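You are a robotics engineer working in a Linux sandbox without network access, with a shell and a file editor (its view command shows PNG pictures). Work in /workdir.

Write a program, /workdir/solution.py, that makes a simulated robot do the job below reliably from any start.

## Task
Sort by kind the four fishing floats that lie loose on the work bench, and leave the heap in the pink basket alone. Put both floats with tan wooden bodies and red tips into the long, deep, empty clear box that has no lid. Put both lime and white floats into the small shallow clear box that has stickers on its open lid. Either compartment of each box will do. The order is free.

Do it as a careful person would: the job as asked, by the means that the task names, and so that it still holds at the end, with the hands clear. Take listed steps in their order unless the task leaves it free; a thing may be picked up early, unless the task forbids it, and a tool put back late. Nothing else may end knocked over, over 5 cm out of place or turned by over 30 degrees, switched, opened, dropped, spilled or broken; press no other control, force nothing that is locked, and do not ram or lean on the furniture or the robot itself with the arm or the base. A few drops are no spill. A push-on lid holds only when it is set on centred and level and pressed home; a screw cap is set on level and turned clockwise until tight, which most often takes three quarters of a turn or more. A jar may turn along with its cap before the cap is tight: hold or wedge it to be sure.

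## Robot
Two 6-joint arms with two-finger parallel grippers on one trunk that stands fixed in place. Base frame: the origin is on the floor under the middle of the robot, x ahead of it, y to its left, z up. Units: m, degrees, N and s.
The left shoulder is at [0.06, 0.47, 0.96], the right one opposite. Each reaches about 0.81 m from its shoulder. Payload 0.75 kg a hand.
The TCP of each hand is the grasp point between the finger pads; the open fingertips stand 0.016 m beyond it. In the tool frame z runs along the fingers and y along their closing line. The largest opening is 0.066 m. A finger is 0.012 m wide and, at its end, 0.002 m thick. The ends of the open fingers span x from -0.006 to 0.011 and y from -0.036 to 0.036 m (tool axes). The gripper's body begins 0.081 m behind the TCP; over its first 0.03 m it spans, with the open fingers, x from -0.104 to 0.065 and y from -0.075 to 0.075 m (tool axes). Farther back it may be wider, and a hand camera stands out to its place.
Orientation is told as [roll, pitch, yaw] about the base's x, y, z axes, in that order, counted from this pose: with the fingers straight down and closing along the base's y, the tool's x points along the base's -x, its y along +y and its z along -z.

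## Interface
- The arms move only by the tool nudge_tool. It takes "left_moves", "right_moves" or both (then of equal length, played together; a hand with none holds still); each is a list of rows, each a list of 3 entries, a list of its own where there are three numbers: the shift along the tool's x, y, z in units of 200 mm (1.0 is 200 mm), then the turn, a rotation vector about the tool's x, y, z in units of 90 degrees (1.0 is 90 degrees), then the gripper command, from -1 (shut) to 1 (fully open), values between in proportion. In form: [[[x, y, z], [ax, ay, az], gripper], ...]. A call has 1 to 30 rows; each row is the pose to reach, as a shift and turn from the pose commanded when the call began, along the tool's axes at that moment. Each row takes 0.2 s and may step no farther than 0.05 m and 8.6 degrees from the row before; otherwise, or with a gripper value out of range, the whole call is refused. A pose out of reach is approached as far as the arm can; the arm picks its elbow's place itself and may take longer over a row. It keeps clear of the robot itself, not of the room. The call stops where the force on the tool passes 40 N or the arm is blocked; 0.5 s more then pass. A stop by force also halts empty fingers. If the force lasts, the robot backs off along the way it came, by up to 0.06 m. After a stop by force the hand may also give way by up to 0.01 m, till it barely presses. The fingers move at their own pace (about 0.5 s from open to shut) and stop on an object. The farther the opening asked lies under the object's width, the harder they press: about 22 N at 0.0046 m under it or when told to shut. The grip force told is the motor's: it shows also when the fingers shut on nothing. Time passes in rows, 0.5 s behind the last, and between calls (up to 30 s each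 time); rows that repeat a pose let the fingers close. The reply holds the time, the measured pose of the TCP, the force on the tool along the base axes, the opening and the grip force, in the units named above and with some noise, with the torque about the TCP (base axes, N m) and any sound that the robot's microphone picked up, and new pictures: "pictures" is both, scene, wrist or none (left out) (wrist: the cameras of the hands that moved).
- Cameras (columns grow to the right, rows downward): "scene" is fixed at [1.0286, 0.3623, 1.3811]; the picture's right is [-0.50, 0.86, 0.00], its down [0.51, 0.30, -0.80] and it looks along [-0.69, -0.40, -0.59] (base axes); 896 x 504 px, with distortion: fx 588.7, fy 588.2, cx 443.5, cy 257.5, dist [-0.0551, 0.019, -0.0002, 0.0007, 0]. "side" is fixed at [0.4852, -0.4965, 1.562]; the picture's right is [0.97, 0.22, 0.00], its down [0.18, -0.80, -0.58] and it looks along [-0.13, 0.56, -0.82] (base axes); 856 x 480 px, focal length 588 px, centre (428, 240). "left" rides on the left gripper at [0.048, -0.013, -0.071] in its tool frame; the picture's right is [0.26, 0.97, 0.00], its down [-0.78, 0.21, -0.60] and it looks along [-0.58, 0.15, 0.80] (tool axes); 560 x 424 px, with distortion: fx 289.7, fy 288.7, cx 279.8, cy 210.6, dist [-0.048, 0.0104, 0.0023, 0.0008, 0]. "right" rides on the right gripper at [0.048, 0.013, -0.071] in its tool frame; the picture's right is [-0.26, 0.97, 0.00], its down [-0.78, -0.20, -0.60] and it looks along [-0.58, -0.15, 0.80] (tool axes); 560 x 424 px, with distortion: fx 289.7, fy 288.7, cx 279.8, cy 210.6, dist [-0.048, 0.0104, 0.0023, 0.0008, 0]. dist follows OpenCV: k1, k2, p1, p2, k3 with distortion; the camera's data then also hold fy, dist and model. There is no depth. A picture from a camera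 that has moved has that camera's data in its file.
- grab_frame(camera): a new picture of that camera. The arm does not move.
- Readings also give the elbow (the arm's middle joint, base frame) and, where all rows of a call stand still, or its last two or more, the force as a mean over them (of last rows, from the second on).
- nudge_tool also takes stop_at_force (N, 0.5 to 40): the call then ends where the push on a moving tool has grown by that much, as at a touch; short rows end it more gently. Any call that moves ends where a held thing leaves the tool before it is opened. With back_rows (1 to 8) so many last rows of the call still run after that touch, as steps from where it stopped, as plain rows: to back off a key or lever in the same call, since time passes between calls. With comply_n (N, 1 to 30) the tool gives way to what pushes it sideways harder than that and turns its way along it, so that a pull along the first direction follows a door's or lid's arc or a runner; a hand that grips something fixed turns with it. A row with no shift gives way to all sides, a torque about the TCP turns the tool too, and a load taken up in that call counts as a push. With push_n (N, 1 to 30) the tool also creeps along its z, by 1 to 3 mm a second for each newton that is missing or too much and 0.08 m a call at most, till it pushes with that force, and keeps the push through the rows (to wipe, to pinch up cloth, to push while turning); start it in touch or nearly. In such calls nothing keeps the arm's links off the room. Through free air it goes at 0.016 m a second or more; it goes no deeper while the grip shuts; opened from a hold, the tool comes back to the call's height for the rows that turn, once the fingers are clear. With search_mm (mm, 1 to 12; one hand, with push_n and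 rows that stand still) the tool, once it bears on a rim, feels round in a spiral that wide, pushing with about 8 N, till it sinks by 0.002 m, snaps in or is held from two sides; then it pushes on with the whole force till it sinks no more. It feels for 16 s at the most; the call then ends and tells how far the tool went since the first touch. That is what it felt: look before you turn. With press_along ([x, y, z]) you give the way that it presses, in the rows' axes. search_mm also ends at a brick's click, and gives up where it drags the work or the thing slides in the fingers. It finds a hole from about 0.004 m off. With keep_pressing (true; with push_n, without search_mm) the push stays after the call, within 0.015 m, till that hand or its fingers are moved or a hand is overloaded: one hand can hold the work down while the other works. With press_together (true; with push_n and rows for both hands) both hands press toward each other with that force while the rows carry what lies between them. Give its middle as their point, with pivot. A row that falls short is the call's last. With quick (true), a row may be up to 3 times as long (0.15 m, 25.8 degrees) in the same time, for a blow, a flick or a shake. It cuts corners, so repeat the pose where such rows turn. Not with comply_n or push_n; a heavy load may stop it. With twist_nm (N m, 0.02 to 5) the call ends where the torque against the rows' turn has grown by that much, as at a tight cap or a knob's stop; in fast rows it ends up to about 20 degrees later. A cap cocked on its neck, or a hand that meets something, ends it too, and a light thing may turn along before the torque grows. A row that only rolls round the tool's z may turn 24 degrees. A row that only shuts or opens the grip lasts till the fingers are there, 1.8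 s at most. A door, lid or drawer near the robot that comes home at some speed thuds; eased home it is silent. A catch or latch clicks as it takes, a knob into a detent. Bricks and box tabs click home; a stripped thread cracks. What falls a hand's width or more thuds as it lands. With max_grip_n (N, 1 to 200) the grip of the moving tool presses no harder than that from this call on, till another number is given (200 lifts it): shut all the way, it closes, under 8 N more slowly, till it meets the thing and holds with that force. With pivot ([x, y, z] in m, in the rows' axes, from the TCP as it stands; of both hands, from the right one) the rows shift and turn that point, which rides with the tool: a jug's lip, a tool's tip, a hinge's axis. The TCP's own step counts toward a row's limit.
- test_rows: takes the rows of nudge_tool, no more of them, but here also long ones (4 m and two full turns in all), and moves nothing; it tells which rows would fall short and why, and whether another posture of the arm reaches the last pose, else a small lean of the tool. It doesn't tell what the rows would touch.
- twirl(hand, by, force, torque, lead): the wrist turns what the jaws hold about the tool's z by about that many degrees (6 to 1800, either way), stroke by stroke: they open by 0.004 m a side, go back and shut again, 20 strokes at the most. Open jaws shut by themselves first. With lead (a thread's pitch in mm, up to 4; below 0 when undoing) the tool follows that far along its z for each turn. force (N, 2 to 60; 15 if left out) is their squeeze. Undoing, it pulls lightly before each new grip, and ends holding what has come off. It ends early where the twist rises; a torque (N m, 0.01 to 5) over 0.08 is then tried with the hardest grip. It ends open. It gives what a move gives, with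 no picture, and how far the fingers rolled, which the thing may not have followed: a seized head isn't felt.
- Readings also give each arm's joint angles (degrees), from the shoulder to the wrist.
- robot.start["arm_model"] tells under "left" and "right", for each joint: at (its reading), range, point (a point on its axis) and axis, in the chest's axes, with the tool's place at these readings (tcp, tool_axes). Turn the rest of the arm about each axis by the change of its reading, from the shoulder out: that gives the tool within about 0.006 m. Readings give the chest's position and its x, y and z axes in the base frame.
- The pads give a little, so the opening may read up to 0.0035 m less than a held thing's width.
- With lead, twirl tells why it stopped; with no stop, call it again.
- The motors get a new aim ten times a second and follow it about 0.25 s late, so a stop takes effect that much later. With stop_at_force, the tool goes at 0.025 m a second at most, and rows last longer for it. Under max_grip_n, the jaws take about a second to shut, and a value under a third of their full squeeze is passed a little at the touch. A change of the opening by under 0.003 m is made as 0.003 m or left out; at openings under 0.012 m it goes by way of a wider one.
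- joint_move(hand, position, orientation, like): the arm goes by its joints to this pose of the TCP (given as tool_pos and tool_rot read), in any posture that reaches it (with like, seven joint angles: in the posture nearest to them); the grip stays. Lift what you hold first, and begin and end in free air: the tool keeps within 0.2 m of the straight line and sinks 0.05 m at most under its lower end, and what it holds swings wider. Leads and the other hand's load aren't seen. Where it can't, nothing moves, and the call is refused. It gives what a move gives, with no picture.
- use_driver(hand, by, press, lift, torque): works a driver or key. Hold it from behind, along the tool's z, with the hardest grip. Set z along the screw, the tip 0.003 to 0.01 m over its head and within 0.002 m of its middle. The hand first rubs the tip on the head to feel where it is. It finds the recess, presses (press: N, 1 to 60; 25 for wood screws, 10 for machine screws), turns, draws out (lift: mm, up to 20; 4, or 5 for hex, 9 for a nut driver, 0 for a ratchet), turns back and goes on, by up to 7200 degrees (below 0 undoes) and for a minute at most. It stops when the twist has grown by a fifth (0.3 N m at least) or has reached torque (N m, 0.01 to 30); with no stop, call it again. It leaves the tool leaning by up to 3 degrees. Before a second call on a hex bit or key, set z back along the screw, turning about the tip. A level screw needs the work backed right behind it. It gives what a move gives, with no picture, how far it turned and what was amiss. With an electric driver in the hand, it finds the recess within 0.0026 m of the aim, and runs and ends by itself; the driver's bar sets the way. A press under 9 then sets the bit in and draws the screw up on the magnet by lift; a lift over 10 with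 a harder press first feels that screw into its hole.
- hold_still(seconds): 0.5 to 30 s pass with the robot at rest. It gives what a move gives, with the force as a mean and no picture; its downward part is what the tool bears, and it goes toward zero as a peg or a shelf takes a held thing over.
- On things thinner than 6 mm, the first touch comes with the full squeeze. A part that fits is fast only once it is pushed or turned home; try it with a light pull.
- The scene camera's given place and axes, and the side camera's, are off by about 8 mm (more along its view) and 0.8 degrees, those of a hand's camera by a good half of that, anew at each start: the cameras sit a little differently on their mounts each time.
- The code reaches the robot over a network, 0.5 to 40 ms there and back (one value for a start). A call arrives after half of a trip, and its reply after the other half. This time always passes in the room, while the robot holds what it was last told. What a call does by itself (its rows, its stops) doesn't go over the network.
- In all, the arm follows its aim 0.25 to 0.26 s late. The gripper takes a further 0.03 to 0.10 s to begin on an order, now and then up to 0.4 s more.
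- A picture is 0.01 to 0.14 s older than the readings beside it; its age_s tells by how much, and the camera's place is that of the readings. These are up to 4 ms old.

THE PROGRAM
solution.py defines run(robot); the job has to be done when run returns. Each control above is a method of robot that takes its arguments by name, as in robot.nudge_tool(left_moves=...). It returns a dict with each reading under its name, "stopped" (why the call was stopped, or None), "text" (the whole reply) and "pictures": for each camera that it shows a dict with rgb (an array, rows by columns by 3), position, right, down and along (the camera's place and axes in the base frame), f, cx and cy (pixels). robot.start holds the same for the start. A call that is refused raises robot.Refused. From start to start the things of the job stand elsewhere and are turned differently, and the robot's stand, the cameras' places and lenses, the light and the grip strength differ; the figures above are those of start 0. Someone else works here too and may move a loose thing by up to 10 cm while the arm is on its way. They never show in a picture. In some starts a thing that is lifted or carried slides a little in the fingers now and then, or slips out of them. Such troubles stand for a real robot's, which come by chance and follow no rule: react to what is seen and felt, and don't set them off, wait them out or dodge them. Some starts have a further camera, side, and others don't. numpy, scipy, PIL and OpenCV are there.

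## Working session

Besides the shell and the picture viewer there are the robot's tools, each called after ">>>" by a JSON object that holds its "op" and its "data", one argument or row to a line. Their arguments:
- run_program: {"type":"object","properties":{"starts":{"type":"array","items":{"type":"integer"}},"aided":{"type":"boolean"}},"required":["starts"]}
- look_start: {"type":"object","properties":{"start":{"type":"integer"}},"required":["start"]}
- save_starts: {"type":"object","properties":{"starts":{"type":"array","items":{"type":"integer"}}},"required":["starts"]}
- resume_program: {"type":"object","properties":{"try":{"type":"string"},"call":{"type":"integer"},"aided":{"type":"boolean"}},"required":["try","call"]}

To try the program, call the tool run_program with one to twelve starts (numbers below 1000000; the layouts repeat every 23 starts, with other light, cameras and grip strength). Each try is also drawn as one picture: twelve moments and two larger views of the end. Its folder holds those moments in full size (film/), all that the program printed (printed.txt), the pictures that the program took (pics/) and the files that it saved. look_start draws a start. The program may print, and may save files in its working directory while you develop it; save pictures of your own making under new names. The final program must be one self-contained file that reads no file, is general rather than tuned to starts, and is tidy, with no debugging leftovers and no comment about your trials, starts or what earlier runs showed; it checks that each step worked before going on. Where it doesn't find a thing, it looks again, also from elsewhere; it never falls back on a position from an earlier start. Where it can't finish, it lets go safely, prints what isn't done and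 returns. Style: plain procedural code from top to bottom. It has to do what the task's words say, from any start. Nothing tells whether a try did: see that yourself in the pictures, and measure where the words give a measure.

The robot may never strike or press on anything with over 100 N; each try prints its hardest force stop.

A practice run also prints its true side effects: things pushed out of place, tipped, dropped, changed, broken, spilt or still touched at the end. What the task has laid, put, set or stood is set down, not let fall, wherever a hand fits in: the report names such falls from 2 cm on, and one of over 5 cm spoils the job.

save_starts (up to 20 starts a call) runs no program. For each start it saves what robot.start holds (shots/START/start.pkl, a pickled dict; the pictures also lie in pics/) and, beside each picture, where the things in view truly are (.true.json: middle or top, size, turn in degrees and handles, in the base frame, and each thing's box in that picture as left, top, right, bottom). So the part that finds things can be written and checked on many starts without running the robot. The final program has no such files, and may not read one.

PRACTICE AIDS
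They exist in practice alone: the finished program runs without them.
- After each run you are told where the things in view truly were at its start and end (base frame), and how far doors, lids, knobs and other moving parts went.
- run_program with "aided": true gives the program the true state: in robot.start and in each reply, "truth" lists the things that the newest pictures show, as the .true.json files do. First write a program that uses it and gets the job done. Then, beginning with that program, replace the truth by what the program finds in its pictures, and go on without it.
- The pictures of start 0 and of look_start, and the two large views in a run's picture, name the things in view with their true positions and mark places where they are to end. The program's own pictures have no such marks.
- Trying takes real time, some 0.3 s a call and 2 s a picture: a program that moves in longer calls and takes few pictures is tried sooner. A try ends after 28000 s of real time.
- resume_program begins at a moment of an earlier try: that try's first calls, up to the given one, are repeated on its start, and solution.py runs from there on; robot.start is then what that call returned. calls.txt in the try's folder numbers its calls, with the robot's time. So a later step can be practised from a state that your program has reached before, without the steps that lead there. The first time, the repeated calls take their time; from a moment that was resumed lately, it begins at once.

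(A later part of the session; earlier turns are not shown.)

>>> {"op": "run_program", "data": {
  "starts": [116,117,118,119,120,121,122,123,124,125,126,127]
}}

```text
start 116: the program ran to its end; ended at 375 s after 173 calls; force stops 0; side effects: none; picture: runs/020_start116/film.png
truly, at the start (base frame, m): wooden float middle [0.567, 0.166, 0.766], turned 179.0 degrees; deep sorting box middle [0.622, 0.085, 0.791], turned -135.0 degrees; wooden float middle [0.442, 0.14, 0.766], turned -99.0 degrees; large lime float middle [0.424, -0.037, 0.767], turned -109.0 degrees; labelled sorting box middle [0.529, -0.104, 0.775], turned -150.0 degrees; large lime float middle [0.294, -0.019, 0.767], turned -88.0 degrees; labelled sorting box lid middle [0.574, -0.184, 0.785], turned to 179.5 degrees (shut 0.0, open 182.0); white jar lid middle [0.654, -0.046, 0.767], turned -135.0 degrees
truly, at the end (base frame, m): wooden float middle [0.615, 0.057, 0.769], turned 132.0 degrees; deep sorting box middle [0.622, 0.085, 0.791], turned -135.0 degrees; wooden float middle [0.589, 0.035, 0.769], turned -41.0 degrees; large lime float middle [0.511, -0.139, 0.77], turned -175.0 degrees; labelled sorting box middle [0.529, -0.104, 0.775], turned -150.0 degrees; large lime float middle [0.501, -0.115, 0.77], turned -179.0 degrees; dish cloth middle [0.474, -0.575, 0.801], its own corners [[0.465, -0.41, 0.801], [0.312, -0.578, 0.802], [0.481, -0.733, 0.801], [0.633, -0.565, 0.801]], 100% lying open; labelled sorting box lid middle [0.574, -0.184, 0.785], turned to 179.6 degrees (shut 0.0, open 182.0); test glass middle [0.707, -0.311, 0.822], turned -135.0 degrees
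truly, parts that move: labelled sorting box lid turns from 0 (shut) to 182 (open) degrees: 179.5 at the start, 179.5 to 179.6 on the way, 179.6 at the end; scale tare button slides from 0 (shut) to 2 (open) mm: -0 at the start, -0 to -0 on the way, -0 at the end; swivel box lid turns from 0 (shut) to 182 (open) degrees: -0 at the start, -0 to -0 on the way, -0 at the end
a wooden float is set down in the deep box
a lime float is set down in the shallow box
a lime float is set down in the shallow box
a wooden float is set down in the deep box
sorted: 2 of 2 wooden floats in the deep box, 2 of 2 lime floats in the shallow box

start 117: the program ran to its end; ended at 373 s after 180 calls; force stops 0; side effects: none; picture: runs/020_start117/film.png
truly, at the start (base frame, m): wooden float middle [0.561, 0.213, 0.766], turned 6.0 degrees; deep sorting box middle [0.622, 0.085, 0.791], turned -135.0 degrees; wooden float middle [0.509, 0.126, 0.766], turned 50.0 degrees; large lime float middle [0.413, 0.096, 0.767], turned -121.0 degrees; labelled sorting box middle [0.496, -0.168, 0.775], turned -106.0 degrees; large lime float middle [0.313, -0.056, 0.767], turned 111.0 degrees; labelled sorting box lid middle [0.584, -0.194, 0.785], turned to 179.5 degrees (shut 0.0, open 182.0); white jar lid middle [0.654, -0.046, 0.767], turned -135.0 degrees
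truly, at the end (base frame, m): wooden float middle [0.591, 0.034, 0.769], turned -41.0 degrees; deep sorting box middle [0.622, 0.085, 0.791], turned -135.0 degrees; wooden float middle [0.617, 0.057, 0.769], turned 124.0 degrees; large lime float middle [0.494, -0.196, 0.77], turned 105.0 degrees; labelled sorting box middle [0.496, -0.168, 0.775], turned -106.0 degrees; large lime float middle [0.512, -0.139, 0.77], turned -17.0 degrees; dish cloth middle [0.474, -0.575, 0.801], its own corners [[0.465, -0.41, 0.801], [0.312, -0.578, 0.802], [0.481, -0.733, 0.801], [0.633, -0.565, 0.801]], 100% lying open; labelled sorting box lid middle [0.584, -0.194, 0.785], turned to 179.5 degrees (shut 0.0, open 182.0); test glass middle [0.707, -0.311, 0.822], turned -135.0 degrees
truly, parts that move: labelled sorting box lid turns from 0 (shut) to 182 (open) degrees: 179.5 at the start, 179.5 to 179.5 on the way, 179.5 at the end; scale tare button slides from 0 (shut) to 2 (open) mm: -0 at the start, -0 to -0 on the way, -0 at the end; swivel box lid turns from 0 (shut) to 182 (open) degrees: -0 at the start, -0 to -0 on the way, -0 at the end
a lime float is set down in the shallow box
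a wooden float is set down in the deep box
a wooden float is set down in the deep box
a lime float is set down in the shallow box
sorted: 2 of 2 wooden floats in the deep box, 2 of 2 lime floats in the shallow box

start 118: the program ran to its end; ended at 370 s after 178 calls; force stops 0; side effects: none; picture: runs/020_start118/film.png
truly, at the start (base frame, m): wooden float middle [0.61, 0.206, 0.766], turned -113.0 degrees; deep sorting box middle [0.622, 0.085, 0.791], turned -135.0 degrees; wooden float middle [0.495, 0.205, 0.766], turned 57.0 degrees; large lime float middle [0.444, -0.06, 0.767], turned 10.0 degrees; labelled sorting box middle [0.516, -0.164, 0.775], turned -133.0 degrees; large lime float middle [0.283, -0.048, 0.767], turned 142.0 degrees; labelled sorting box lid middle [0.583, -0.227, 0.785], turned to 179.5 degrees (shut 0.0, open 182.0)
truly, at the end (base frame, m): wooden float middle [0.614, 0.056, 0.769], turned -38.0 degrees; deep sorting box middle [0.622, 0.085, 0.791], turned -135.0 degrees; wooden float middle [0.588, 0.041, 0.769], turned -47.0 degrees; large lime float middle [0.484, -0.173, 0.77], turned -103.0 degrees; labelled sorting box middle [0.516, -0.164, 0.775], turned -133.0 degrees; large lime float middle [0.531, -0.134, 0.77], turned -108.0 degrees; dish cloth middle [0.474, -0.575, 0.801], its own corners [[0.465, -0.41, 0.801], [0.312, -0.577, 0.802], [0.481, -0.733, 0.801], [0.634, -0.565, 0.801]], 100% lying open; labelled sorting box lid middle [0.582, -0.227, 0.785], turned to 179.5 degrees (shut 0.0, open 182.0); test glass middle [0.707, -0.311, 0.822], turned -135.0 degrees
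truly, parts that move: labelled sorting box lid turns from 0 (shut) to 182 (open) degrees: 179.5 at the start, 179.5 to 179.5 on the way, 179.5 at the end; scale tare button slides from 0 (shut) to 2 (open) mm: -0 at the start, -0 to -0 on the way, -0 at the end; swivel box lid turns from 0 (shut) to 182 (open) degrees: -0 at the start, -0 to -0 on the way, -0 at the end
a lime float is set down in the shallow box
a wooden float is set down in the deep box
a lime float is set down in the shallow box
a wooden float is set down in the deep box
sorted: 2 of 2 wooden floats in the deep box, 2 of 2 lime floats in the shallow box

start 119: the program ran to its end; ended at 373 s after 175 calls; force stops 0; side effects: none; picture: runs/020_start119/film.png
truly, at the start (base frame, m): wooden float middle [0.581, 0.173, 0.766], turned 18.0 degrees; deep sorting box middle [0.617, 0.084, 0.791], turned 46.0 degrees; wooden float middle [0.488, 0.108, 0.766], turned 47.0 degrees; large lime float middle [0.459, 0.006, 0.767], turned 67.0 degrees; labelled sorting box middle [0.468, -0.101, 0.775], turned -128.0 degrees; large lime float middle [0.361, 0.007, 0.767], turned 115.0 degrees; labelled sorting box lid middle [0.54, -0.158, 0.785], turned to 179.5 degrees (shut 0.0, open 182.0); white jar lid middle [0.654, -0.046, 0.767], turned -135.0 degrees
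truly, at the end (base frame, m): wooden float middle [0.607, 0.064, 0.769], turned -4.0 degrees; deep sorting box middle [0.617, 0.084, 0.791], turned 45.0 degrees; wooden float middle [0.588, 0.042, 0.769], turned -45.0 degrees; large lime float middle [0.49, -0.072, 0.77], turned -38.0 degrees; labelled sorting box middle [0.468, -0.101, 0.775], turned -128.0 degrees; large lime float middle [0.446, -0.122, 0.77], turned 19.0 degrees; dish cloth middle [0.474, -0.575, 0.801], its own corners [[0.465, -0.41, 0.801], [0.312, -0.578, 0.802], [0.481, -0.733, 0.801], [0.633, -0.565, 0.801]], 100% lying open; labelled sorting box lid middle [0.54, -0.158, 0.785], turned to 179.5 degrees (shut 0.0, open 182.0)
truly, parts that move: labelled sorting box lid turns from 0 (shut) to 182 (open) degrees: 179.5 at the start, 179.5 to 179.5 on the way, 179.5 at the end; scale tare button slides from 0 (shut) to 2 (open) mm: -0 at the start, -0 to -0 on the way, -0 at the end; swivel box lid turns from 0 (shut) to 182 (open) degrees: -0 at the start, -0 to -0 on the way, -0 at the end
a wooden float is set down in the deep box
a lime float is set down in the shallow box
a wooden float is set down in the deep box
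a lime float is set down in the shallow box
sorted: 2 of 2 wooden floats in the deep box, 2 of 2 lime floats in the shallow box

start 120: the program ran to its end; ended at 374 s after 179 calls; force stops 0; side effects: none; picture: runs/020_start120/film.png
truly, at the start (base frame, m): wooden float middle [0.534, 0.111, 0.766], turned -140.0 degrees; deep sorting box middle [0.622, 0.085, 0.791], turned -135.0 degrees; wooden float middle [0.411, 0.103, 0.766], turned 91.0 degrees; large lime float middle [0.423, -0.038, 0.767], turned -152.0 degrees; labelled sorting box middle [0.549, -0.164, 0.775], turned -145.0 degrees; large lime float middle [0.338, -0.05, 0.767], turned 59.0 degrees; labelled sorting box lid middle [0.601, -0.24, 0.785], turned to 179.5 degrees (shut 0.0, open 182.0); white jar lid middle [0.654, -0.046, 0.767], turned -135.0 degrees
truly, at the end (base frame, m): wooden float middle [0.604, 0.049, 0.769], turned -55.0 degrees; deep sorting box middle [0.622, 0.085, 0.791], turned -135.0 degrees; wooden float middle [0.592, 0.03, 0.769], turned 140.0 degrees; large lime float middle [0.58, -0.146, 0.77], turned -179.0 degrees; labelled sorting box middle [0.549, -0.165, 0.775], turned -145.0 degrees; large lime float middle [0.528, -0.185, 0.77], turned -2.0 degrees; dish cloth middle [0.474, -0.575, 0.801], its own corners [[0.465, -0.41, 0.801], [0.312, -0.578, 0.802], [0.481, -0.733, 0.801], [0.633, -0.565, 0.801]], 100% lying open; labelled sorting box lid middle [0.601, -0.24, 0.785], turned to 179.5 degrees (shut 0.0, open 182.0); test glass middle [0.707, -0.311, 0.822], turned -135.0 degrees
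truly, parts that move: labelled sorting box lid turns from 0 (shut) to 182 (open) degrees: 179.5 at the start, 179.5 to 179.5 on the way, 179.5 at the end; scale tare button slides from 0 (shut) to 2 (open) mm: -0 at the start, -0 to -0 on the way, -0 at the end; swivel box lid turns from 0 (shut) to 182 (open) degrees: -0 at the start, -0 to -0 on the way, -0 at the end; top right small parts cabinet drawer slides from 0 (shut) to 117 (open) mm: 0 at the start, 0 to 0 on the way, 0 at the end; middle right small parts cabinet drawer slides from 0 (shut) to 117 (open) mm: 0 at the start, 0 to 0 on the way, 0 at the end
a lime float is set down in the shallow box
a wooden float is set down in the deep box
a lime float is set down in the shallow box
a wooden float is set down in the deep box
sorted: 2 of 2 wooden floats in the deep box, 2 of 2 lime floats in the shallow box

start 121: the program ran to its end; ended at 446 s after 205 calls; force stops 0; side effects: none; picture: runs/020_start121/film.png
truly, at the start (base frame, m): wooden float middle [0.582, 0.302, 0.766], turned -139.0 degrees; deep sorting box middle [0.607, 0.105, 0.791], turned 57.0 degrees; wooden float middle [0.517, 0.161, 0.766], turned -164.0 degrees; large lime float middle [0.465, 0.039, 0.767], turned 161.0 degrees; labelled sorting box middle [0.516, -0.1, 0.775], turned -95.0 degrees; large lime float middle [0.331, -0.054, 0.767], turned -135.0 degrees; labelled sorting box lid middle [0.608, -0.107, 0.785], turned to 179.5 degrees (shut 0.0, open 182.0); white jar lid middle [0.654, -0.046, 0.767], turned -135.0 degrees; scale tare button middle [0.731, -0.116, 0.779], slid to -0.0 (shut 0.0, open 0.002)
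truly, at the end (base frame, m): wooden float middle [0.646, 0.131, 0.769], turned 140.0 degrees; deep sorting box middle [0.607, 0.104, 0.791], turned 57.0 degrees; wooden float middle [0.658, 0.157, 0.769], turned 149.0 degrees; large lime float middle [0.525, -0.069, 0.77], turned -128.0 degrees; labelled sorting box middle [0.516, -0.1, 0.775], turned -95.0 degrees; large lime float middle [0.515, -0.129, 0.77], turned -120.0 degrees; dish cloth middle [0.474, -0.575, 0.801], its own corners [[0.465, -0.41, 0.801], [0.312, -0.578, 0.802], [0.481, -0.733, 0.801], [0.633, -0.565, 0.801]], 100% lying open; test glass middle [0.707, -0.311, 0.822], turned -135.0 degrees
truly, parts that move: labelled sorting box lid turns from 0 (shut) to 182 (open) degrees: 179.5 at the start, 179.5 to 179.6 on the way, 179.6 at the end; scale tare button slides from 0 (shut) to 2 (open) mm: -0 at the start, -0 to -0 on the way, -0 at the end; swivel box lid turns from 0 (shut) to 182 (open) degrees: -0 at the start, -0 to -0 on the way, -0 at the end
a lime float is set down in the shallow box
a wooden float is set down in the deep box
a wooden float is set down in the deep box
setback: the fingers have landed on something
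setback: the fingers have landed on something
a lime float is set down in the shallow box
sorted: 2 of 2 wooden floats in the deep box, 2 of 2 lime floats in the shallow box

start 122: the program ran to its end; ended at 455 s after 215 calls; force stops 0; side effects: none; picture: runs/020_start122/film.png
truly, at the start (base frame, m): wooden float middle [0.631, 0.333, 0.766], turned 172.0 degrees; deep sorting box middle [0.658, 0.12, 0.791], turned -135.0 degrees; wooden float middle [0.611, 0.249, 0.766], turned 27.0 degrees; large lime float middle [0.524, 0.047, 0.767], turned -34.0 degrees; labelled sorting box middle [0.507, -0.132, 0.775], turned -134.0 degrees; large lime float middle [0.377, 0.061, 0.767], turned 113.0 degrees; labelled sorting box lid middle [0.574, -0.196, 0.785], turned to 179.5 degrees (shut 0.0, open 182.0)
truly, at the end (base frame, m): wooden float middle [0.625, 0.066, 0.769], turned 134.0 degrees; deep sorting box middle [0.658, 0.12, 0.791], turned -135.0 degrees; wooden float middle [0.641, 0.089, 0.769], turned 116.0 degrees; large lime float middle [0.536, -0.107, 0.77], turned -49.0 degrees; labelled sorting box middle [0.507, -0.132, 0.775], turned -134.0 degrees; large lime float middle [0.485, -0.156, 0.77], turned 15.0 degrees; dish cloth middle [0.51, -0.54, 0.801], its own corners [[0.5, -0.374, 0.801], [0.348, -0.542, 0.802], [0.516, -0.697, 0.801], [0.669, -0.53, 0.801]], 100% lying open; labelled sorting box lid middle [0.574, -0.196, 0.785], turned to 179.5 degrees (shut 0.0, open 182.0)
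truly, parts that move: labelled sorting box lid turns from 0 (shut) to 182 (open) degrees: 179.5 at the start, 179.5 to 179.5 on the way, 179.5 at the end; scale tare button slides from 0 (shut) to 2 (open) mm: -0 at the start, -0 to -0 on the way, -0 at the end; swivel box lid turns from 0 (shut) to 182 (open) degrees: -0 at the start, -0 to -0 on the way, -0 at the end
a wooden float is set down in the deep box
a wooden float is set down in the deep box
a lime float is set down in the shallow box
a lime float is set down for the other hand
a lime float is set down in the shallow box
sorted: 2 of 2 wooden floats in the deep box, 2 of 2 lime floats in the shallow box

start 123: the program ran to its end; ended at 388 s after 175 calls; force stops 0; side effects: none; picture: runs/020_start123/film.png
truly, at the start (base frame, m): wooden float middle [0.656, 0.255, 0.766], turned -52.0 degrees; deep sorting box middle [0.658, 0.12, 0.791], turned -135.0 degrees; wooden float middle [0.527, 0.239, 0.766], turned -121.0 degrees; large lime float middle [0.436, 0.087, 0.767], turned -71.0 degrees; labelled sorting box middle [0.469, -0.132, 0.775], turned 138.0 degrees; large lime float middle [0.364, -0.065, 0.767], turned -107.0 degrees; labelled sorting box lid middle [0.408, -0.201, 0.785], turned to 179.5 degrees (shut 0.0, open 182.0); white jar lid middle [0.689, -0.011, 0.767], turned -135.0 degrees
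truly, at the end (base frame, m): wooden float middle [0.652, 0.098, 0.769], turned -34.0 degrees; deep sorting box middle [0.658, 0.12, 0.791], turned -135.0 degrees; wooden float middle [0.626, 0.065, 0.769], turned 137.0 degrees; large lime float middle [0.486, -0.147, 0.77], turned -174.0 degrees; labelled sorting box middle [0.469, -0.132, 0.775], turned 138.0 degrees; large lime float middle [0.449, -0.115, 0.77], turned -136.0 degrees; labelled sorting box lid middle [0.408, -0.2, 0.785], turned to 179.6 degrees (shut 0.0, open 182.0); dish cloth middle [0.509, -0.54, 0.801], its own corners [[0.5, -0.374, 0.801], [0.348, -0.542, 0.802], [0.516, -0.698, 0.801], [0.669, -0.53, 0.801]], 100% lying open
truly, parts that move: labelled sorting box lid turns from 0 (shut) to 182 (open) degrees: 179.5 at the start, 179.5 to 179.6 on the way, 179.6 at the end; scale tare button slides from 0 (shut) to 2 (open) mm: -0 at the start, -0 to -0 on the way, -0 at the end; swivel box lid turns from 0 (shut) to 182 (open) degrees: -0 at the start, -0 to -0 on the way, -0 at the end
a lime float is set down in the shallow box
a wooden float is set down in the deep box
a wooden float is set down in the deep box
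a lime float is set down in the shallow box
sorted: 2 of 2 wooden floats in the deep box, 2 of 2 lime floats in the shallow box

start 124: the program ran to its end; ended at 358 s after 174 calls; force stops 0; side effects: none; picture: runs/020_start124/film.png
truly, at the start (base frame, m): wooden float middle [0.568, 0.263, 0.766], turned 54.0 degrees; deep sorting box middle [0.622, 0.085, 0.791], turned -135.0 degrees; wooden float middle [0.561, 0.193, 0.766], turned -45.0 degrees; large lime float middle [0.481, 0.035, 0.767], turned 138.0 degrees; labelled sorting box middle [0.453, -0.094, 0.775], turned 170.0 degrees; large lime float middle [0.316, -0.054, 0.767], turned -78.0 degrees; labelled sorting box lid middle [0.438, -0.184, 0.785], turned to 179.5 degrees (shut 0.0, open 182.0); white jar lid middle [0.654, -0.046, 0.767], turned -135.0 degrees
truly, at the end (base frame, m): wooden float middle [0.588, 0.037, 0.769], turned -43.0 degrees; deep sorting box middle [0.622, 0.085, 0.791], turned -135.0 degrees; wooden float middle [0.611, 0.063, 0.769], turned -40.0 degrees; large lime float middle [0.422, -0.108, 0.77], turned 139.0 degrees; labelled sorting box middle [0.453, -0.093, 0.775], turned 170.0 degrees; large lime float middle [0.49, -0.106, 0.77], turned -102.0 degrees; dish cloth middle [0.474, -0.575, 0.801], its own corners [[0.465, -0.41, 0.801], [0.312, -0.578, 0.802], [0.481, -0.733, 0.801], [0.633, -0.565, 0.801]], 100% lying open; labelled sorting box lid middle [0.438, -0.184, 0.785], turned to 179.5 degrees (shut 0.0, open 182.0); test glass middle [0.707, -0.311, 0.822], turned -135.0 degrees
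truly, parts that move: labelled sorting box lid turns from 0 (shut) to 182 (open) degrees: 179.5 at the start, 179.5 to 179.5 on the way, 179.5 at the end; scale tare button slides from 0 (shut) to 2 (open) mm: -0 at the start, -0 to -0 on the way, -0 at the end; swivel box lid turns from 0 (shut) to 182 (open) degrees: -0 at the start, -0 to -0 on the way, -0 at the end
a lime float is set down in the shallow box
a wooden float is set down in the deep box
a wooden float is set down in the deep box
a lime float is set down in the shallow box
sorted: 2 of 2 wooden floats in the deep box, 2 of 2 lime floats in the shallow box

start 125: the program ran to its end; ended at 480 s after 221 calls; force stops 0; side effects: none; picture: runs/020_start125/film.png
truly, at the start (base frame, m): wooden float middle [0.596, 0.226, 0.766], turned -116.0 degrees; deep sorting box middle [0.658, 0.12, 0.791], turned -135.0 degrees; wooden float middle [0.514, 0.168, 0.766], turned -87.0 degrees; large lime float middle [0.516, 0.061, 0.767], turned -11.0 degrees; labelled sorting box middle [0.545, -0.111, 0.775], turned 14.0 degrees; large lime float middle [0.334, -0.014, 0.767], turned -32.0 degrees; labelled sorting box lid middle [0.523, -0.022, 0.785], turned to 179.5 degrees (shut 0.0, open 182.0)
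truly, at the end (base frame, m): wooden float middle [0.651, 0.092, 0.769], turned -37.0 degrees; deep sorting box middle [0.658, 0.12, 0.791], turned -135.0 degrees; wooden float middle [0.616, 0.056, 0.769], turned -51.0 degrees; large lime float middle [0.573, -0.092, 0.77], turned -134.0 degrees; labelled sorting box middle [0.545, -0.111, 0.775], turned 14.0 degrees; large lime float middle [0.515, -0.116, 0.77], turned 161.0 degrees; dish cloth middle [0.51, -0.54, 0.801], its own corners [[0.5, -0.374, 0.801], [0.348, -0.542, 0.802], [0.516, -0.697, 0.801], [0.669, -0.53, 0.801]], 100% lying open
truly, parts that move: labelled sorting box lid turns from 0 (shut) to 182 (open) degrees: 179.5 at the start, 179.5 to 179.5 on the way, 179.5 at the end; scale tare button slides from 0 (shut) to 2 (open) mm: -0 at the start, -0 to -0 on the way, -0 at the end; swivel box lid turns from 0 (shut) to 182 (open) degrees: -0 at the start, -0 to -0 on the way, -0 at the end; top right small parts cabinet drawer slides from 0 (shut) to 117 (open) mm: 0 at the start, 0 to 0 on the way, 0 at the end
a lime float is set down in the shallow box
a wooden float is set down in the deep box
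a wooden float is set down in the deep box
a lime float is set down for the other hand
a lime float is set down in the shallow box
sorted: 2 of 2 wooden floats in the deep box, 2 of 2 lime floats in the shallow box

start 126: the program ran to its end; ended at 385 s after 177 calls; force stops 0; side effects: none; picture: runs/020_start126/film.png
truly, at the start (base frame, m): wooden float middle [0.635, 0.233, 0.766], turned 94.0 degrees; deep sorting box middle [0.622, 0.085, 0.791], turned -135.0 degrees; wooden float middle [0.5, 0.162, 0.766], turned -102.0 degrees; large lime float middle [0.441, 0.085, 0.767], turned -147.0 degrees; labelled sorting box middle [0.51, -0.178, 0.775], turned 89.0 degrees; large lime float middle [0.353, -0.011, 0.767], turned -11.0 degrees; labelled sorting box lid middle [0.418, -0.176, 0.785], turned to 179.5 degrees (shut 0.0, open 182.0); white jar lid middle [0.654, -0.046, 0.767], turned -135.0 degrees
truly, at the end (base frame, m): wooden float middle [0.609, 0.049, 0.769], turned 141.0 degrees; deep sorting box middle [0.622, 0.085, 0.791], turned -135.0 degrees; wooden float middle [0.597, 0.037, 0.769], turned -40.0 degrees; large lime float middle [0.495, -0.206, 0.77], turned 115.0 degrees; labelled sorting box middle [0.51, -0.178, 0.775], turned 89.0 degrees; large lime float middle [0.524, -0.148, 0.77], turned 175.0 degrees; dish cloth middle [0.474, -0.575, 0.801], its own corners [[0.465, -0.41, 0.801], [0.312, -0.578, 0.802], [0.481, -0.733, 0.801], [0.633, -0.565, 0.801]], 100% lying open; labelled sorting box lid middle [0.418, -0.176, 0.785], turned to 179.5 degrees (shut 0.0, open 182.0); test glass middle [0.707, -0.311, 0.822], turned -135.0 degrees
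truly, parts that move: labelled sorting box lid turns from 0 (shut) to 182 (open) degrees: 179.5 at the start, 179.5 to 179.5 on the way, 179.5 at the end; scale tare button slides from 0 (shut) to 2 (open) mm: -0 at the start, -0 to -0 on the way, -0 at the end; swivel box lid turns from 0 (shut) to 182 (open) degrees: -0 at the start, -0 to -0 on the way, -0 at the end
a lime float is set down in the shallow box
a wooden float is set down in the deep box
a wooden float is set down in the deep box
a lime float is set down in the shallow box
sorted: 2 of 2 wooden floats in the deep box, 2 of 2 lime floats in the shallow box

start 127: the program ran to its end; ended at 356 s after 173 calls; force stops 0; side effects: none; picture: runs/020_start127/film.png
truly, at the start (base frame, m): wooden float middle [0.592, 0.21, 0.766], turned -21.0 degrees; deep sorting box middle [0.638, 0.107, 0.791], turned 41.0 degrees; wooden float middle [0.532, 0.195, 0.766], turned 90.0 degrees; large lime float middle [0.368, 0.001, 0.767], turned 43.0 degrees; labelled sorting box middle [0.456, -0.175, 0.775], turned -77.0 degrees; large lime float middle [0.277, -0.011, 0.767], turned -137.0 degrees; labelled sorting box lid middle [0.545, -0.153, 0.785], turned to 179.5 degrees (shut 0.0, open 182.0); white jar lid middle [0.654, -0.046, 0.767], turned -135.0 degrees
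truly, at the end (base frame, m): wooden float middle [0.598, 0.056, 0.769], turned -47.0 degrees; deep sorting box middle [0.638, 0.107, 0.791], turned 41.0 degrees; wooden float middle [0.616, 0.068, 0.769], turned 131.0 degrees; large lime float middle [0.471, -0.212, 0.77], turned 11.0 degrees; labelled sorting box middle [0.456, -0.175, 0.775], turned -77.0 degrees; large lime float middle [0.452, -0.139, 0.77], turned -169.0 degrees; dish cloth middle [0.474, -0.575, 0.801], its own corners [[0.465, -0.41, 0.801], [0.312, -0.578, 0.802], [0.481, -0.733, 0.801], [0.633, -0.565, 0.801]], 100% lying open; labelled sorting box lid middle [0.545, -0.153, 0.785], turned to 179.5 degrees (shut 0.0, open 182.0)
truly, parts that move: labelled sorting box lid turns from 0 (shut) to 182 (open) degrees: 179.5 at the start, 179.5 to 179.5 on the way, 179.5 at the end; scale tare button slides from 0 (shut) to 2 (open) mm: -0 at the start, -0 to -0 on the way, -0 at the end; swivel box lid turns from 0 (shut) to 182 (open) degrees: -0 at the start, -0 to -0 on the way, -0 at the end
a lime float is set down in the shallow box
a wooden float is set down in the deep box
a lime float is set down in the shallow box
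a wooden float is set down in the deep box
sorted: 2 of 2 wooden floats in the deep box, 2 of 2 lime floats in the shallow box
```

```bash
cd /workdir && cmp solution.py final_run020.py && echo same && wc -l solution.py && python3 lint.py solution.py; ls runs | tail -15; ls runs/020_start121 runs/020_start121/pics | head -100; cat runs/020_start121/printed.txt
```

```text
same
1658 solution.py
unused top {'run'}
019_start57
019_start63
019_start67
020_start116
020_start117
020_start118
020_start119
020_start120
020_start121
020_start122
020_start123
020_start124
020_start125
020_start126
020_start127
runs/020_start121:
calls.txt
film
film.png
pics
printed.txt
solution.py

runs/020_start121/pics:
000_left.json
000_left.png
000_right.json
000_right.png
000_scene.json
000_scene.png
000_side.json
000_side.png
006_scene.json
006_scene.png
007_side.json
007_side.png
010_left.json
010_left.png
012_left.json
012_left.png
016_left.json
016_left.png
020_right.json
020_right.png
023_right.json
023_right.png
027_right.json
027_right.png
030_scene.json
030_scene.png
031_side.json
031_side.png
034_right.json
034_right.png
037_right.json
037_right.png
049_right.json
049_right.png
052_scene.json
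052_scene.png
053_side.json
053_side.png
054_right.json
054_right.png
071_right.json
071_right.png
074_scene.json
074_scene.png
075_side.json
075_side.png
078_left.json
078_left.png
080_left.json
080_left.png
091_left.json
091_left.png
094_scene.json
094_scene.png
095_side.json
095_side.png
096_left.json
096_left.png
116_left.json
116_left.png
118_scene.json
118_scene.png
119_side.json
119_side.png
122_left.json
122_left.png
124_left.json
124_left.png
135_left.json
135_left.png
137_scene.json
137_scene.png
138_side.json
138_side.png
139_left.json
139_left.png
157_left.json
157_left.png
160_scene.json
160_scene.png
161_side.json
161_side.png
164_right.json
164_right.png
166_right.json
166_right.png
176_scene.json
176_scene.png
177_side.json
177_side.png
180_right.json
a lime float is set down in the shallow box
a wooden float is set down in the deep box
a wooden float is set down in the deep box
setback: the fingers have landed on something
setback: the fingers have landed on something
a lime float is set down in the shallow box
sorted: 2 of 2 wooden floats in the deep box, 2 of 2 lime floats in the shallow box
```

```bash
cd /workdir && cat runs/020_start121/calls.txt | cut -c1-160 | tail -90
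```

```text
116 233.0 s grab_frame
117 235.3 s nudge_tool
118 236.2 s nudge_tool
119 237.2 s nudge_tool
120 238.2 s nudge_tool
121 239.1 s nudge_tool
122 240.1 s nudge_tool
123 241.1 s nudge_tool
124 242.0 s nudge_tool
125 242.9 s nudge_tool
126 243.9 s nudge_tool
127 244.8 s nudge_tool
128 245.8 s nudge_tool
129 247.1 s nudge_tool
130 249.7 s nudge_tool
131 251.3 s nudge_tool
132 254.1 s nudge_tool
133 254.1 s grab_frame
134 260.2 s nudge_tool
135 260.2 s grab_frame
136 260.3 s grab_frame
137 282.6 s nudge_tool
138 282.6 s grab_frame
139 288.0 s nudge_tool
140 288.0 s grab_frame
141 290.4 s nudge_tool
142 291.4 s nudge_tool
143 292.3 s nudge_tool
144 293.5 s nudge_tool
145 296.0 s nudge_tool
146 297.4 s nudge_tool
147 302.9 s nudge_tool
148 303.7 s nudge_tool
149 303.7 s grab_frame
150 303.8 s grab_frame
151 327.4 s nudge_tool
152 327.4 s grab_frame
153 332.8 s nudge_tool
154 332.8 s grab_frame
155 336.7 s nudge_tool
156 337.6 s nudge_tool
157 338.6 s nudge_tool
158 339.8 s nudge_tool
159 342.4 s nudge_tool
160 343.8 s nudge_tool
161 349.2 s nudge_tool
162 349.9 s nudge_tool
163 350.0 s grab_frame
164 350.1 s grab_frame
165 371.8 s nudge_tool
166 371.8 s grab_frame
167 377.3 s nudge_tool
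168 377.4 s grab_frame
169 379.7 s nudge_tool
170 380.6 s nudge_tool
171 381.6 s nudge_tool
172 382.5 s nudge_tool
173 383.5 s nudge_tool
174 384.4 s nudge_tool
175 385.6 s nudge_tool
176 387.9 s nudge_tool
177 389.5 s nudge_tool
178 389.5 s grab_frame
179 395.1 s nudge_tool
180 395.1 s grab_frame
181 396.4 s grab_frame
182 397.8 s grab_frame
183 400.0 s nudge_tool
184 401.0 s nudge_tool
185 401.9 s nudge_tool
186 402.9 s nudge_tool
187 403.8 s nudge_tool
188 404.8 s nudge_tool
189 405.7 s nudge_tool
190 406.6 s nudge_tool
191 407.6 s nudge_tool
192 408.9 s nudge_tool
193 411.5 s nudge_tool
194 412.9 s nudge_tool
195 415.4 s nudge_tool
196 415.5 s grab_frame
197 421.5 s nudge_tool
198 421.5 s grab_frame
199 421.6 s grab_frame
200 432.5 s nudge_tool
201 432.5 s grab_frame
202 437.3 s nudge_tool
203 440.9 s nudge_tool
204 441.0 s grab_frame
205 446.4 s nudge_tool
```

```bash
cd /workdir && ls runs/020_start121/pics | tail -50 | grep png; ls src; grep -n "landed on" -B60 -A25 solution.py | sed -n 1,200p
```

```text
137_scene.png
138_side.png
139_left.png
157_left.png
160_scene.png
161_side.png
164_right.png
166_right.png
176_scene.png
177_side.png
180_right.png
182_right.png
192_scene.png
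193_side.png
196_right.png
198_right.png
208_right.png
211_scene.png
212_side.png
213_right.png
227_right.png
230_scene.png
231_side.png
233_left.png
236_right.png
debug.py
p1.py
p2.py
p3.py
p4.py
p5.py
1441-
1442-
1443-# ------------------------------------------------------------------ moving one float
1444-
1445-def look_for(robot, world, hand, target, radius):
1446-    """A float as the hand's camera sees it now, within a radius of where it was; None if it is gone."""
1447-    world["floats"] = [one for one in world["floats"] if one is not target]
1448-    seen = note_floats(world, digest(world, take_shot(robot, world, hand)), around(target["centre"], radius + 0.03))
1449-    seen = [one for one in seen if one["kind"] == target["kind"] and not is_home(world, one)]
1450-    found = min(seen, key=lambda one: np.linalg.norm(one["centre"] - target["centre"]), default=None)
1451-    if found is None or np.linalg.norm(found["centre"] - target["centre"]) > radius:
1452-        return None
1453-    world["floats"] = [one for one in world["floats"] if one is not found]
1454-    return found
1455-
1456-
1457-def has_moved(one, earlier):
1458-    shift, turn = np.linalg.norm(one["centre"] - earlier["centre"]), abs(wrap(one["yaw"] - earlier["yaw"]))
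1459-    return shift > 0.012 or turn > 15 * DEG
1460-
1461-
1462-def close_in(robot, world, target):
1463-    """Bring the open fingers to just over a float, looking on the way; gives the grasp and the release."""
1464-    world["floats"] = [one for one in world["floats"] if one is not target]
1465-    for _ in range(4):
1466-        grasp, release = plan_transfer(world, target)
1467-        hand, axes, planned = grasp["hand"], grasp["pose"][1], target
1468-        view = target["centre"] - axes @ [-0.04, 0, 0.14], axes
1469-        view = lean_to_reach(world, hand, view, target["centre"], EASY_REACH)
1470-        park(robot, world, other_hand(hand))
1471-        travel(robot, world, hand, raised(world, hand, view, TRAVEL_HEIGHT))
1472-        target = look_for(robot, world, hand, planned, 0.13)
1473-        if target is None:
1474-            world["phantoms"].append(planned["centre"])
1475-            raise Setback(f"the {planned['kind']} float isn't where it was")
1476-        if has_moved(target, planned):
1477-            continue
1478-        grasp = plan_grasp(world, hand, target, grasp["flip"], grasp["choice"])
1479-        if grasp["cost"] > 1.3 * TOO_AWKWARD or release["cost"] > 2 * TOO_AWKWARD:
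1480-            raise Setback(f"no hand fits at the {target['kind']} float or at its box")
1481-        world["arm"][hand]["opening"] = grasp["opening"]
1482-        travel(robot, world, hand, above(grasp["pose"], 0.038))
1483-        target = look_for(robot, world, hand, target, 0.02)
1484-        if target is None or has_moved(target, planned):
1485-            raise Setback(f"the {planned['kind']} float has moved")
1486-        grasp = plan_grasp(world, hand, target, grasp["flip"], grasp["choice"])
1487-        if grasp["cost"] < TOO_AWKWARD:
1488-            return dict(grasp, origin=target["centre"]), release
1489-    raise Setback(f"the {target['kind']} float keeps moving")
1490-
1491-
1492-def pinch(robot, world, grasp):
1493-    """Set the fingertips lightly on the bench beside the float, shut them and lift it."""
1494-    hand, pose = grasp["hand"], grasp["pose"]
1495-    arm = world["arm"][hand]
1496-    arm["opening"] = grasp["opening"]
1497-    follow(robot, world, hand, [above(pose, 0.024), above(pose, 0.015)])
1498-    on_lid = resting_place(world, grasp["origin"]) == "lid"
1499-    depth = -0.003 if on_lid else 0.008                         # the lid wouldn't bear a touch
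1500-    if lower(robot, world, hand, above(pose, -depth)) - depth > 0.0065:
1501:        raise Setback("the fingers have landed on something")
1502-    for _ in range(3):
1503-        set_fingers(robot, world, hand, 0)
1504-        if world["reading"][hand + "_width"] < 0.016:
1505-            break
1506-        set_fingers(robot, world, hand, grasp["opening"])       # a fingertip has caught, as on the bench's edge
1507-        drive(robot, world, hand, [posture(world, hand, *above(true_pose(world, hand), 0.002))])
1508-    if not 0.007 < world["reading"][hand + "_width"] < 0.016:
1509-        set_fingers(robot, world, hand, grasp["opening"])
1510-        raise Setback("the fingers have missed the float")
1511-    arm["held"] = grasp["held"]
1512-    if not on_lid:
1513-        world["picked at"].append(grasp["origin"])
1514-    step = plan_sidestep(world, grasp)
1515-    aside = pose[0] + step, pose[1]
1516-    follow(robot, world, hand, ([above(pose, 0.004), above(aside, 0.004)] if step.any() else []) + [above(aside, 0.03)])
1517-    check_hold(robot, world, hand)
1518-
1519-
1520-def check_hold(robot, world, hand):
1521-    """Make sure that the float is still in the fingers and see how it lies there; gives the shot."""
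1522-    arm = world["arm"][hand]
1523-    if not is_holding(world, hand):
1524-        raise Setback("the float has slipped out")
1525-    shot = take_shot(robot, world, hand)
1526-    arm["held"] = see_held_float(world, shot, arm["held"]) or arm["held"]
```

View /workdir/runs/020_start121/film.png

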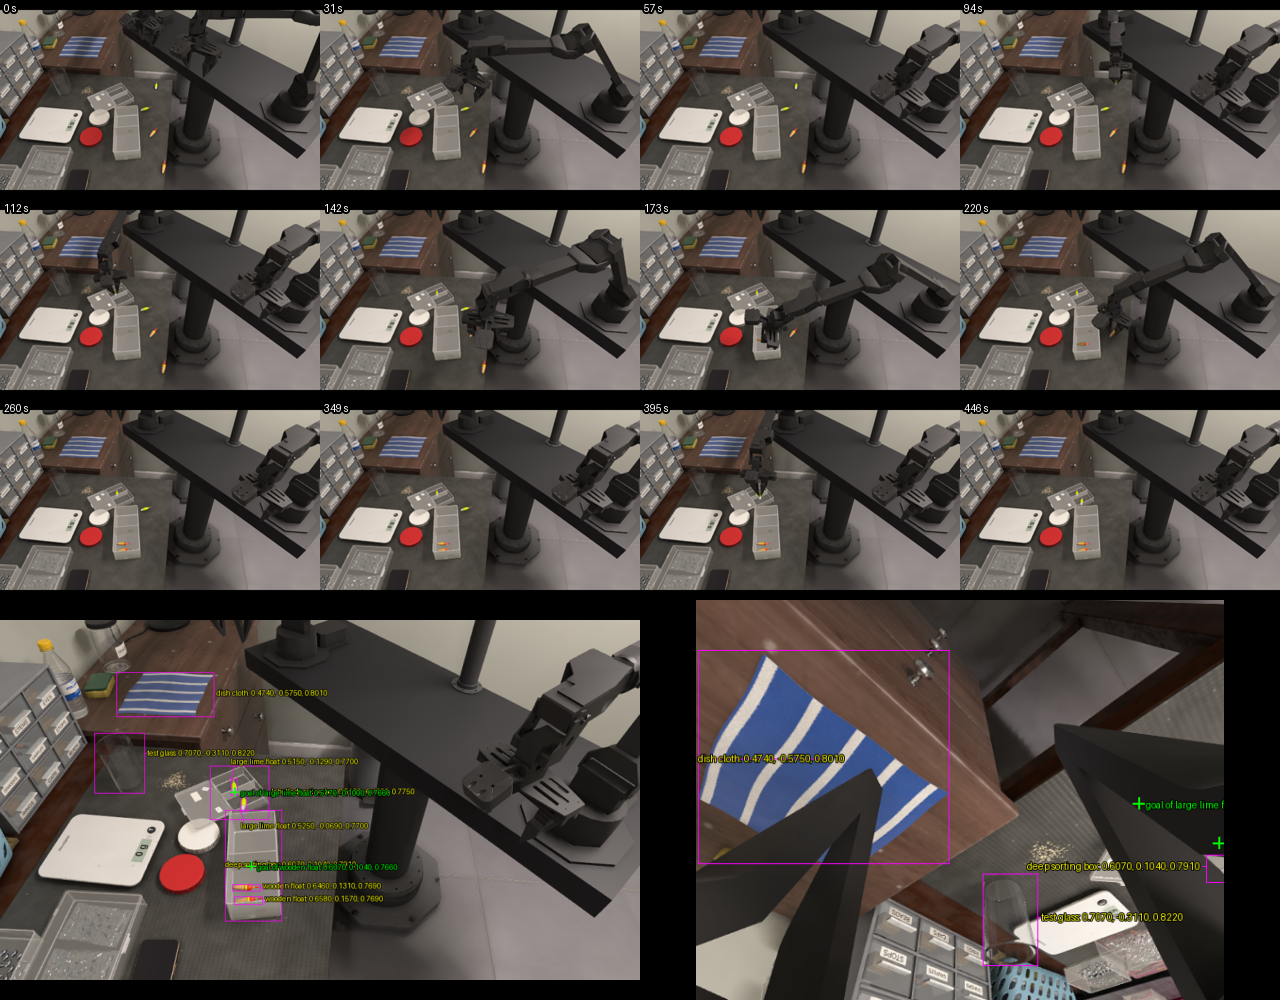

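```bash
cd /workdir && python3 -c "
from PIL import Image
n=['164_right','166_right','182_right','198_right']
W=Image.new('RGB',(1120,848))
for i,k in enumerate(n):
    W.paste(Image.open(f'runs/020_start121/pics/{k}.png').convert('RGB'),((i%2)*560,(i//2)*424))
W.save('view_121_holdups.png')
"; grep -n "^def lower" -A50 solution.py
```

```text
1044:def lower(robot, world, hand, goal):
1045-    """Go on straight down to a pose in short steps, until something holds the hand up; gives the way left."""
1046-    short = true_pose(world, hand)[0][2] - goal[0][2]
1047-    planned = pose_at(world, hand, world["arm"][hand]["aim"])[0][2] - goal[0][2]
1048-    while planned > 0.0005:
1049-        step = min(planned, np.clip(0.3 * planned, 0.0025, 0.009))
1050-        planned -= step
1051-        drive(robot, world, hand, [posture(world, hand, *above(goal, planned))])
1052-        before, short = short, true_pose(world, hand)[0][2] - goal[0][2]
1053-        if short - planned > 0.004 and before - short < 0.4 * step:
1054-            relax(robot, world, hand)
1055-            break
1056-    return short
1057-
1058-
1059-def park(robot, world, hand):
1060-    goal = PARKING[hand], tool_axes(heading(PARKING[hand] - shoulder(world, hand)))
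1061-    if np.linalg.norm(true_pose(world, hand)[0] - goal[0]) > 0.06:
1062-        travel(robot, world, hand, goal)
1063-
1064-
1065-# ------------------------------------------------------------------ planning where the hand fits
1066-
1067-def finger_balls(opening, z, held):
1068-    """For each opening, points on the fingers and in a float that they hold, and the points' radii."""
1069-    apart = opening[:, None, None, None] * [[[0, 0.5, 0]], [[0, -0.5, 0]]]
1070-    points = (finger_points(0, z) + apart).reshape(len(opening), -1, 3)
1071-    radii = np.zeros(points.shape[1])
1072-    if held:
1073-        middles, sizes = float_balls(held["kind"], held["centre"], held["axis"])
1074-        points = np.concatenate([points, np.broadcast_to(middles, (len(opening),) + middles.shape)], 1)
1075-        radii = np.r_[radii, sizes]
1076-    return points, radii
1077-
1078-
1079-def drop_below(axes, opening, held):
1080-    """How far the lowest point of the fingers, or of what they hold, lies under the TCP."""
1081-    points, radii = finger_balls(opening, FINGER[:2, 0], held)
1082-    return (radii - (points * axes[:, None, 2]).sum(2)).max(1)
1083-
1084-
1085-def block_distance(points, low, high):
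1086-    """The distance of points, given as (pose, xyz, point), to a block; negative inside it."""
1087-    beyond = np.maximum(low[:, None] - points, points - high[:, None])
1088-    return np.sqrt((np.maximum(beyond, 0) ** 2).sum(1)) + np.minimum(beyond.max(1), 0)
1089-
1090-
1091-def wall_room(box, along, across):
1092-    """How far a place in a compartment, measured from the box's middle, is from the nearest wall."""
1093-    x, y = BOXES[box]["half"]
1094-    return np.minimum(np.minimum(along - 0.001, x - along), y - np.abs(across)) - WALL
```

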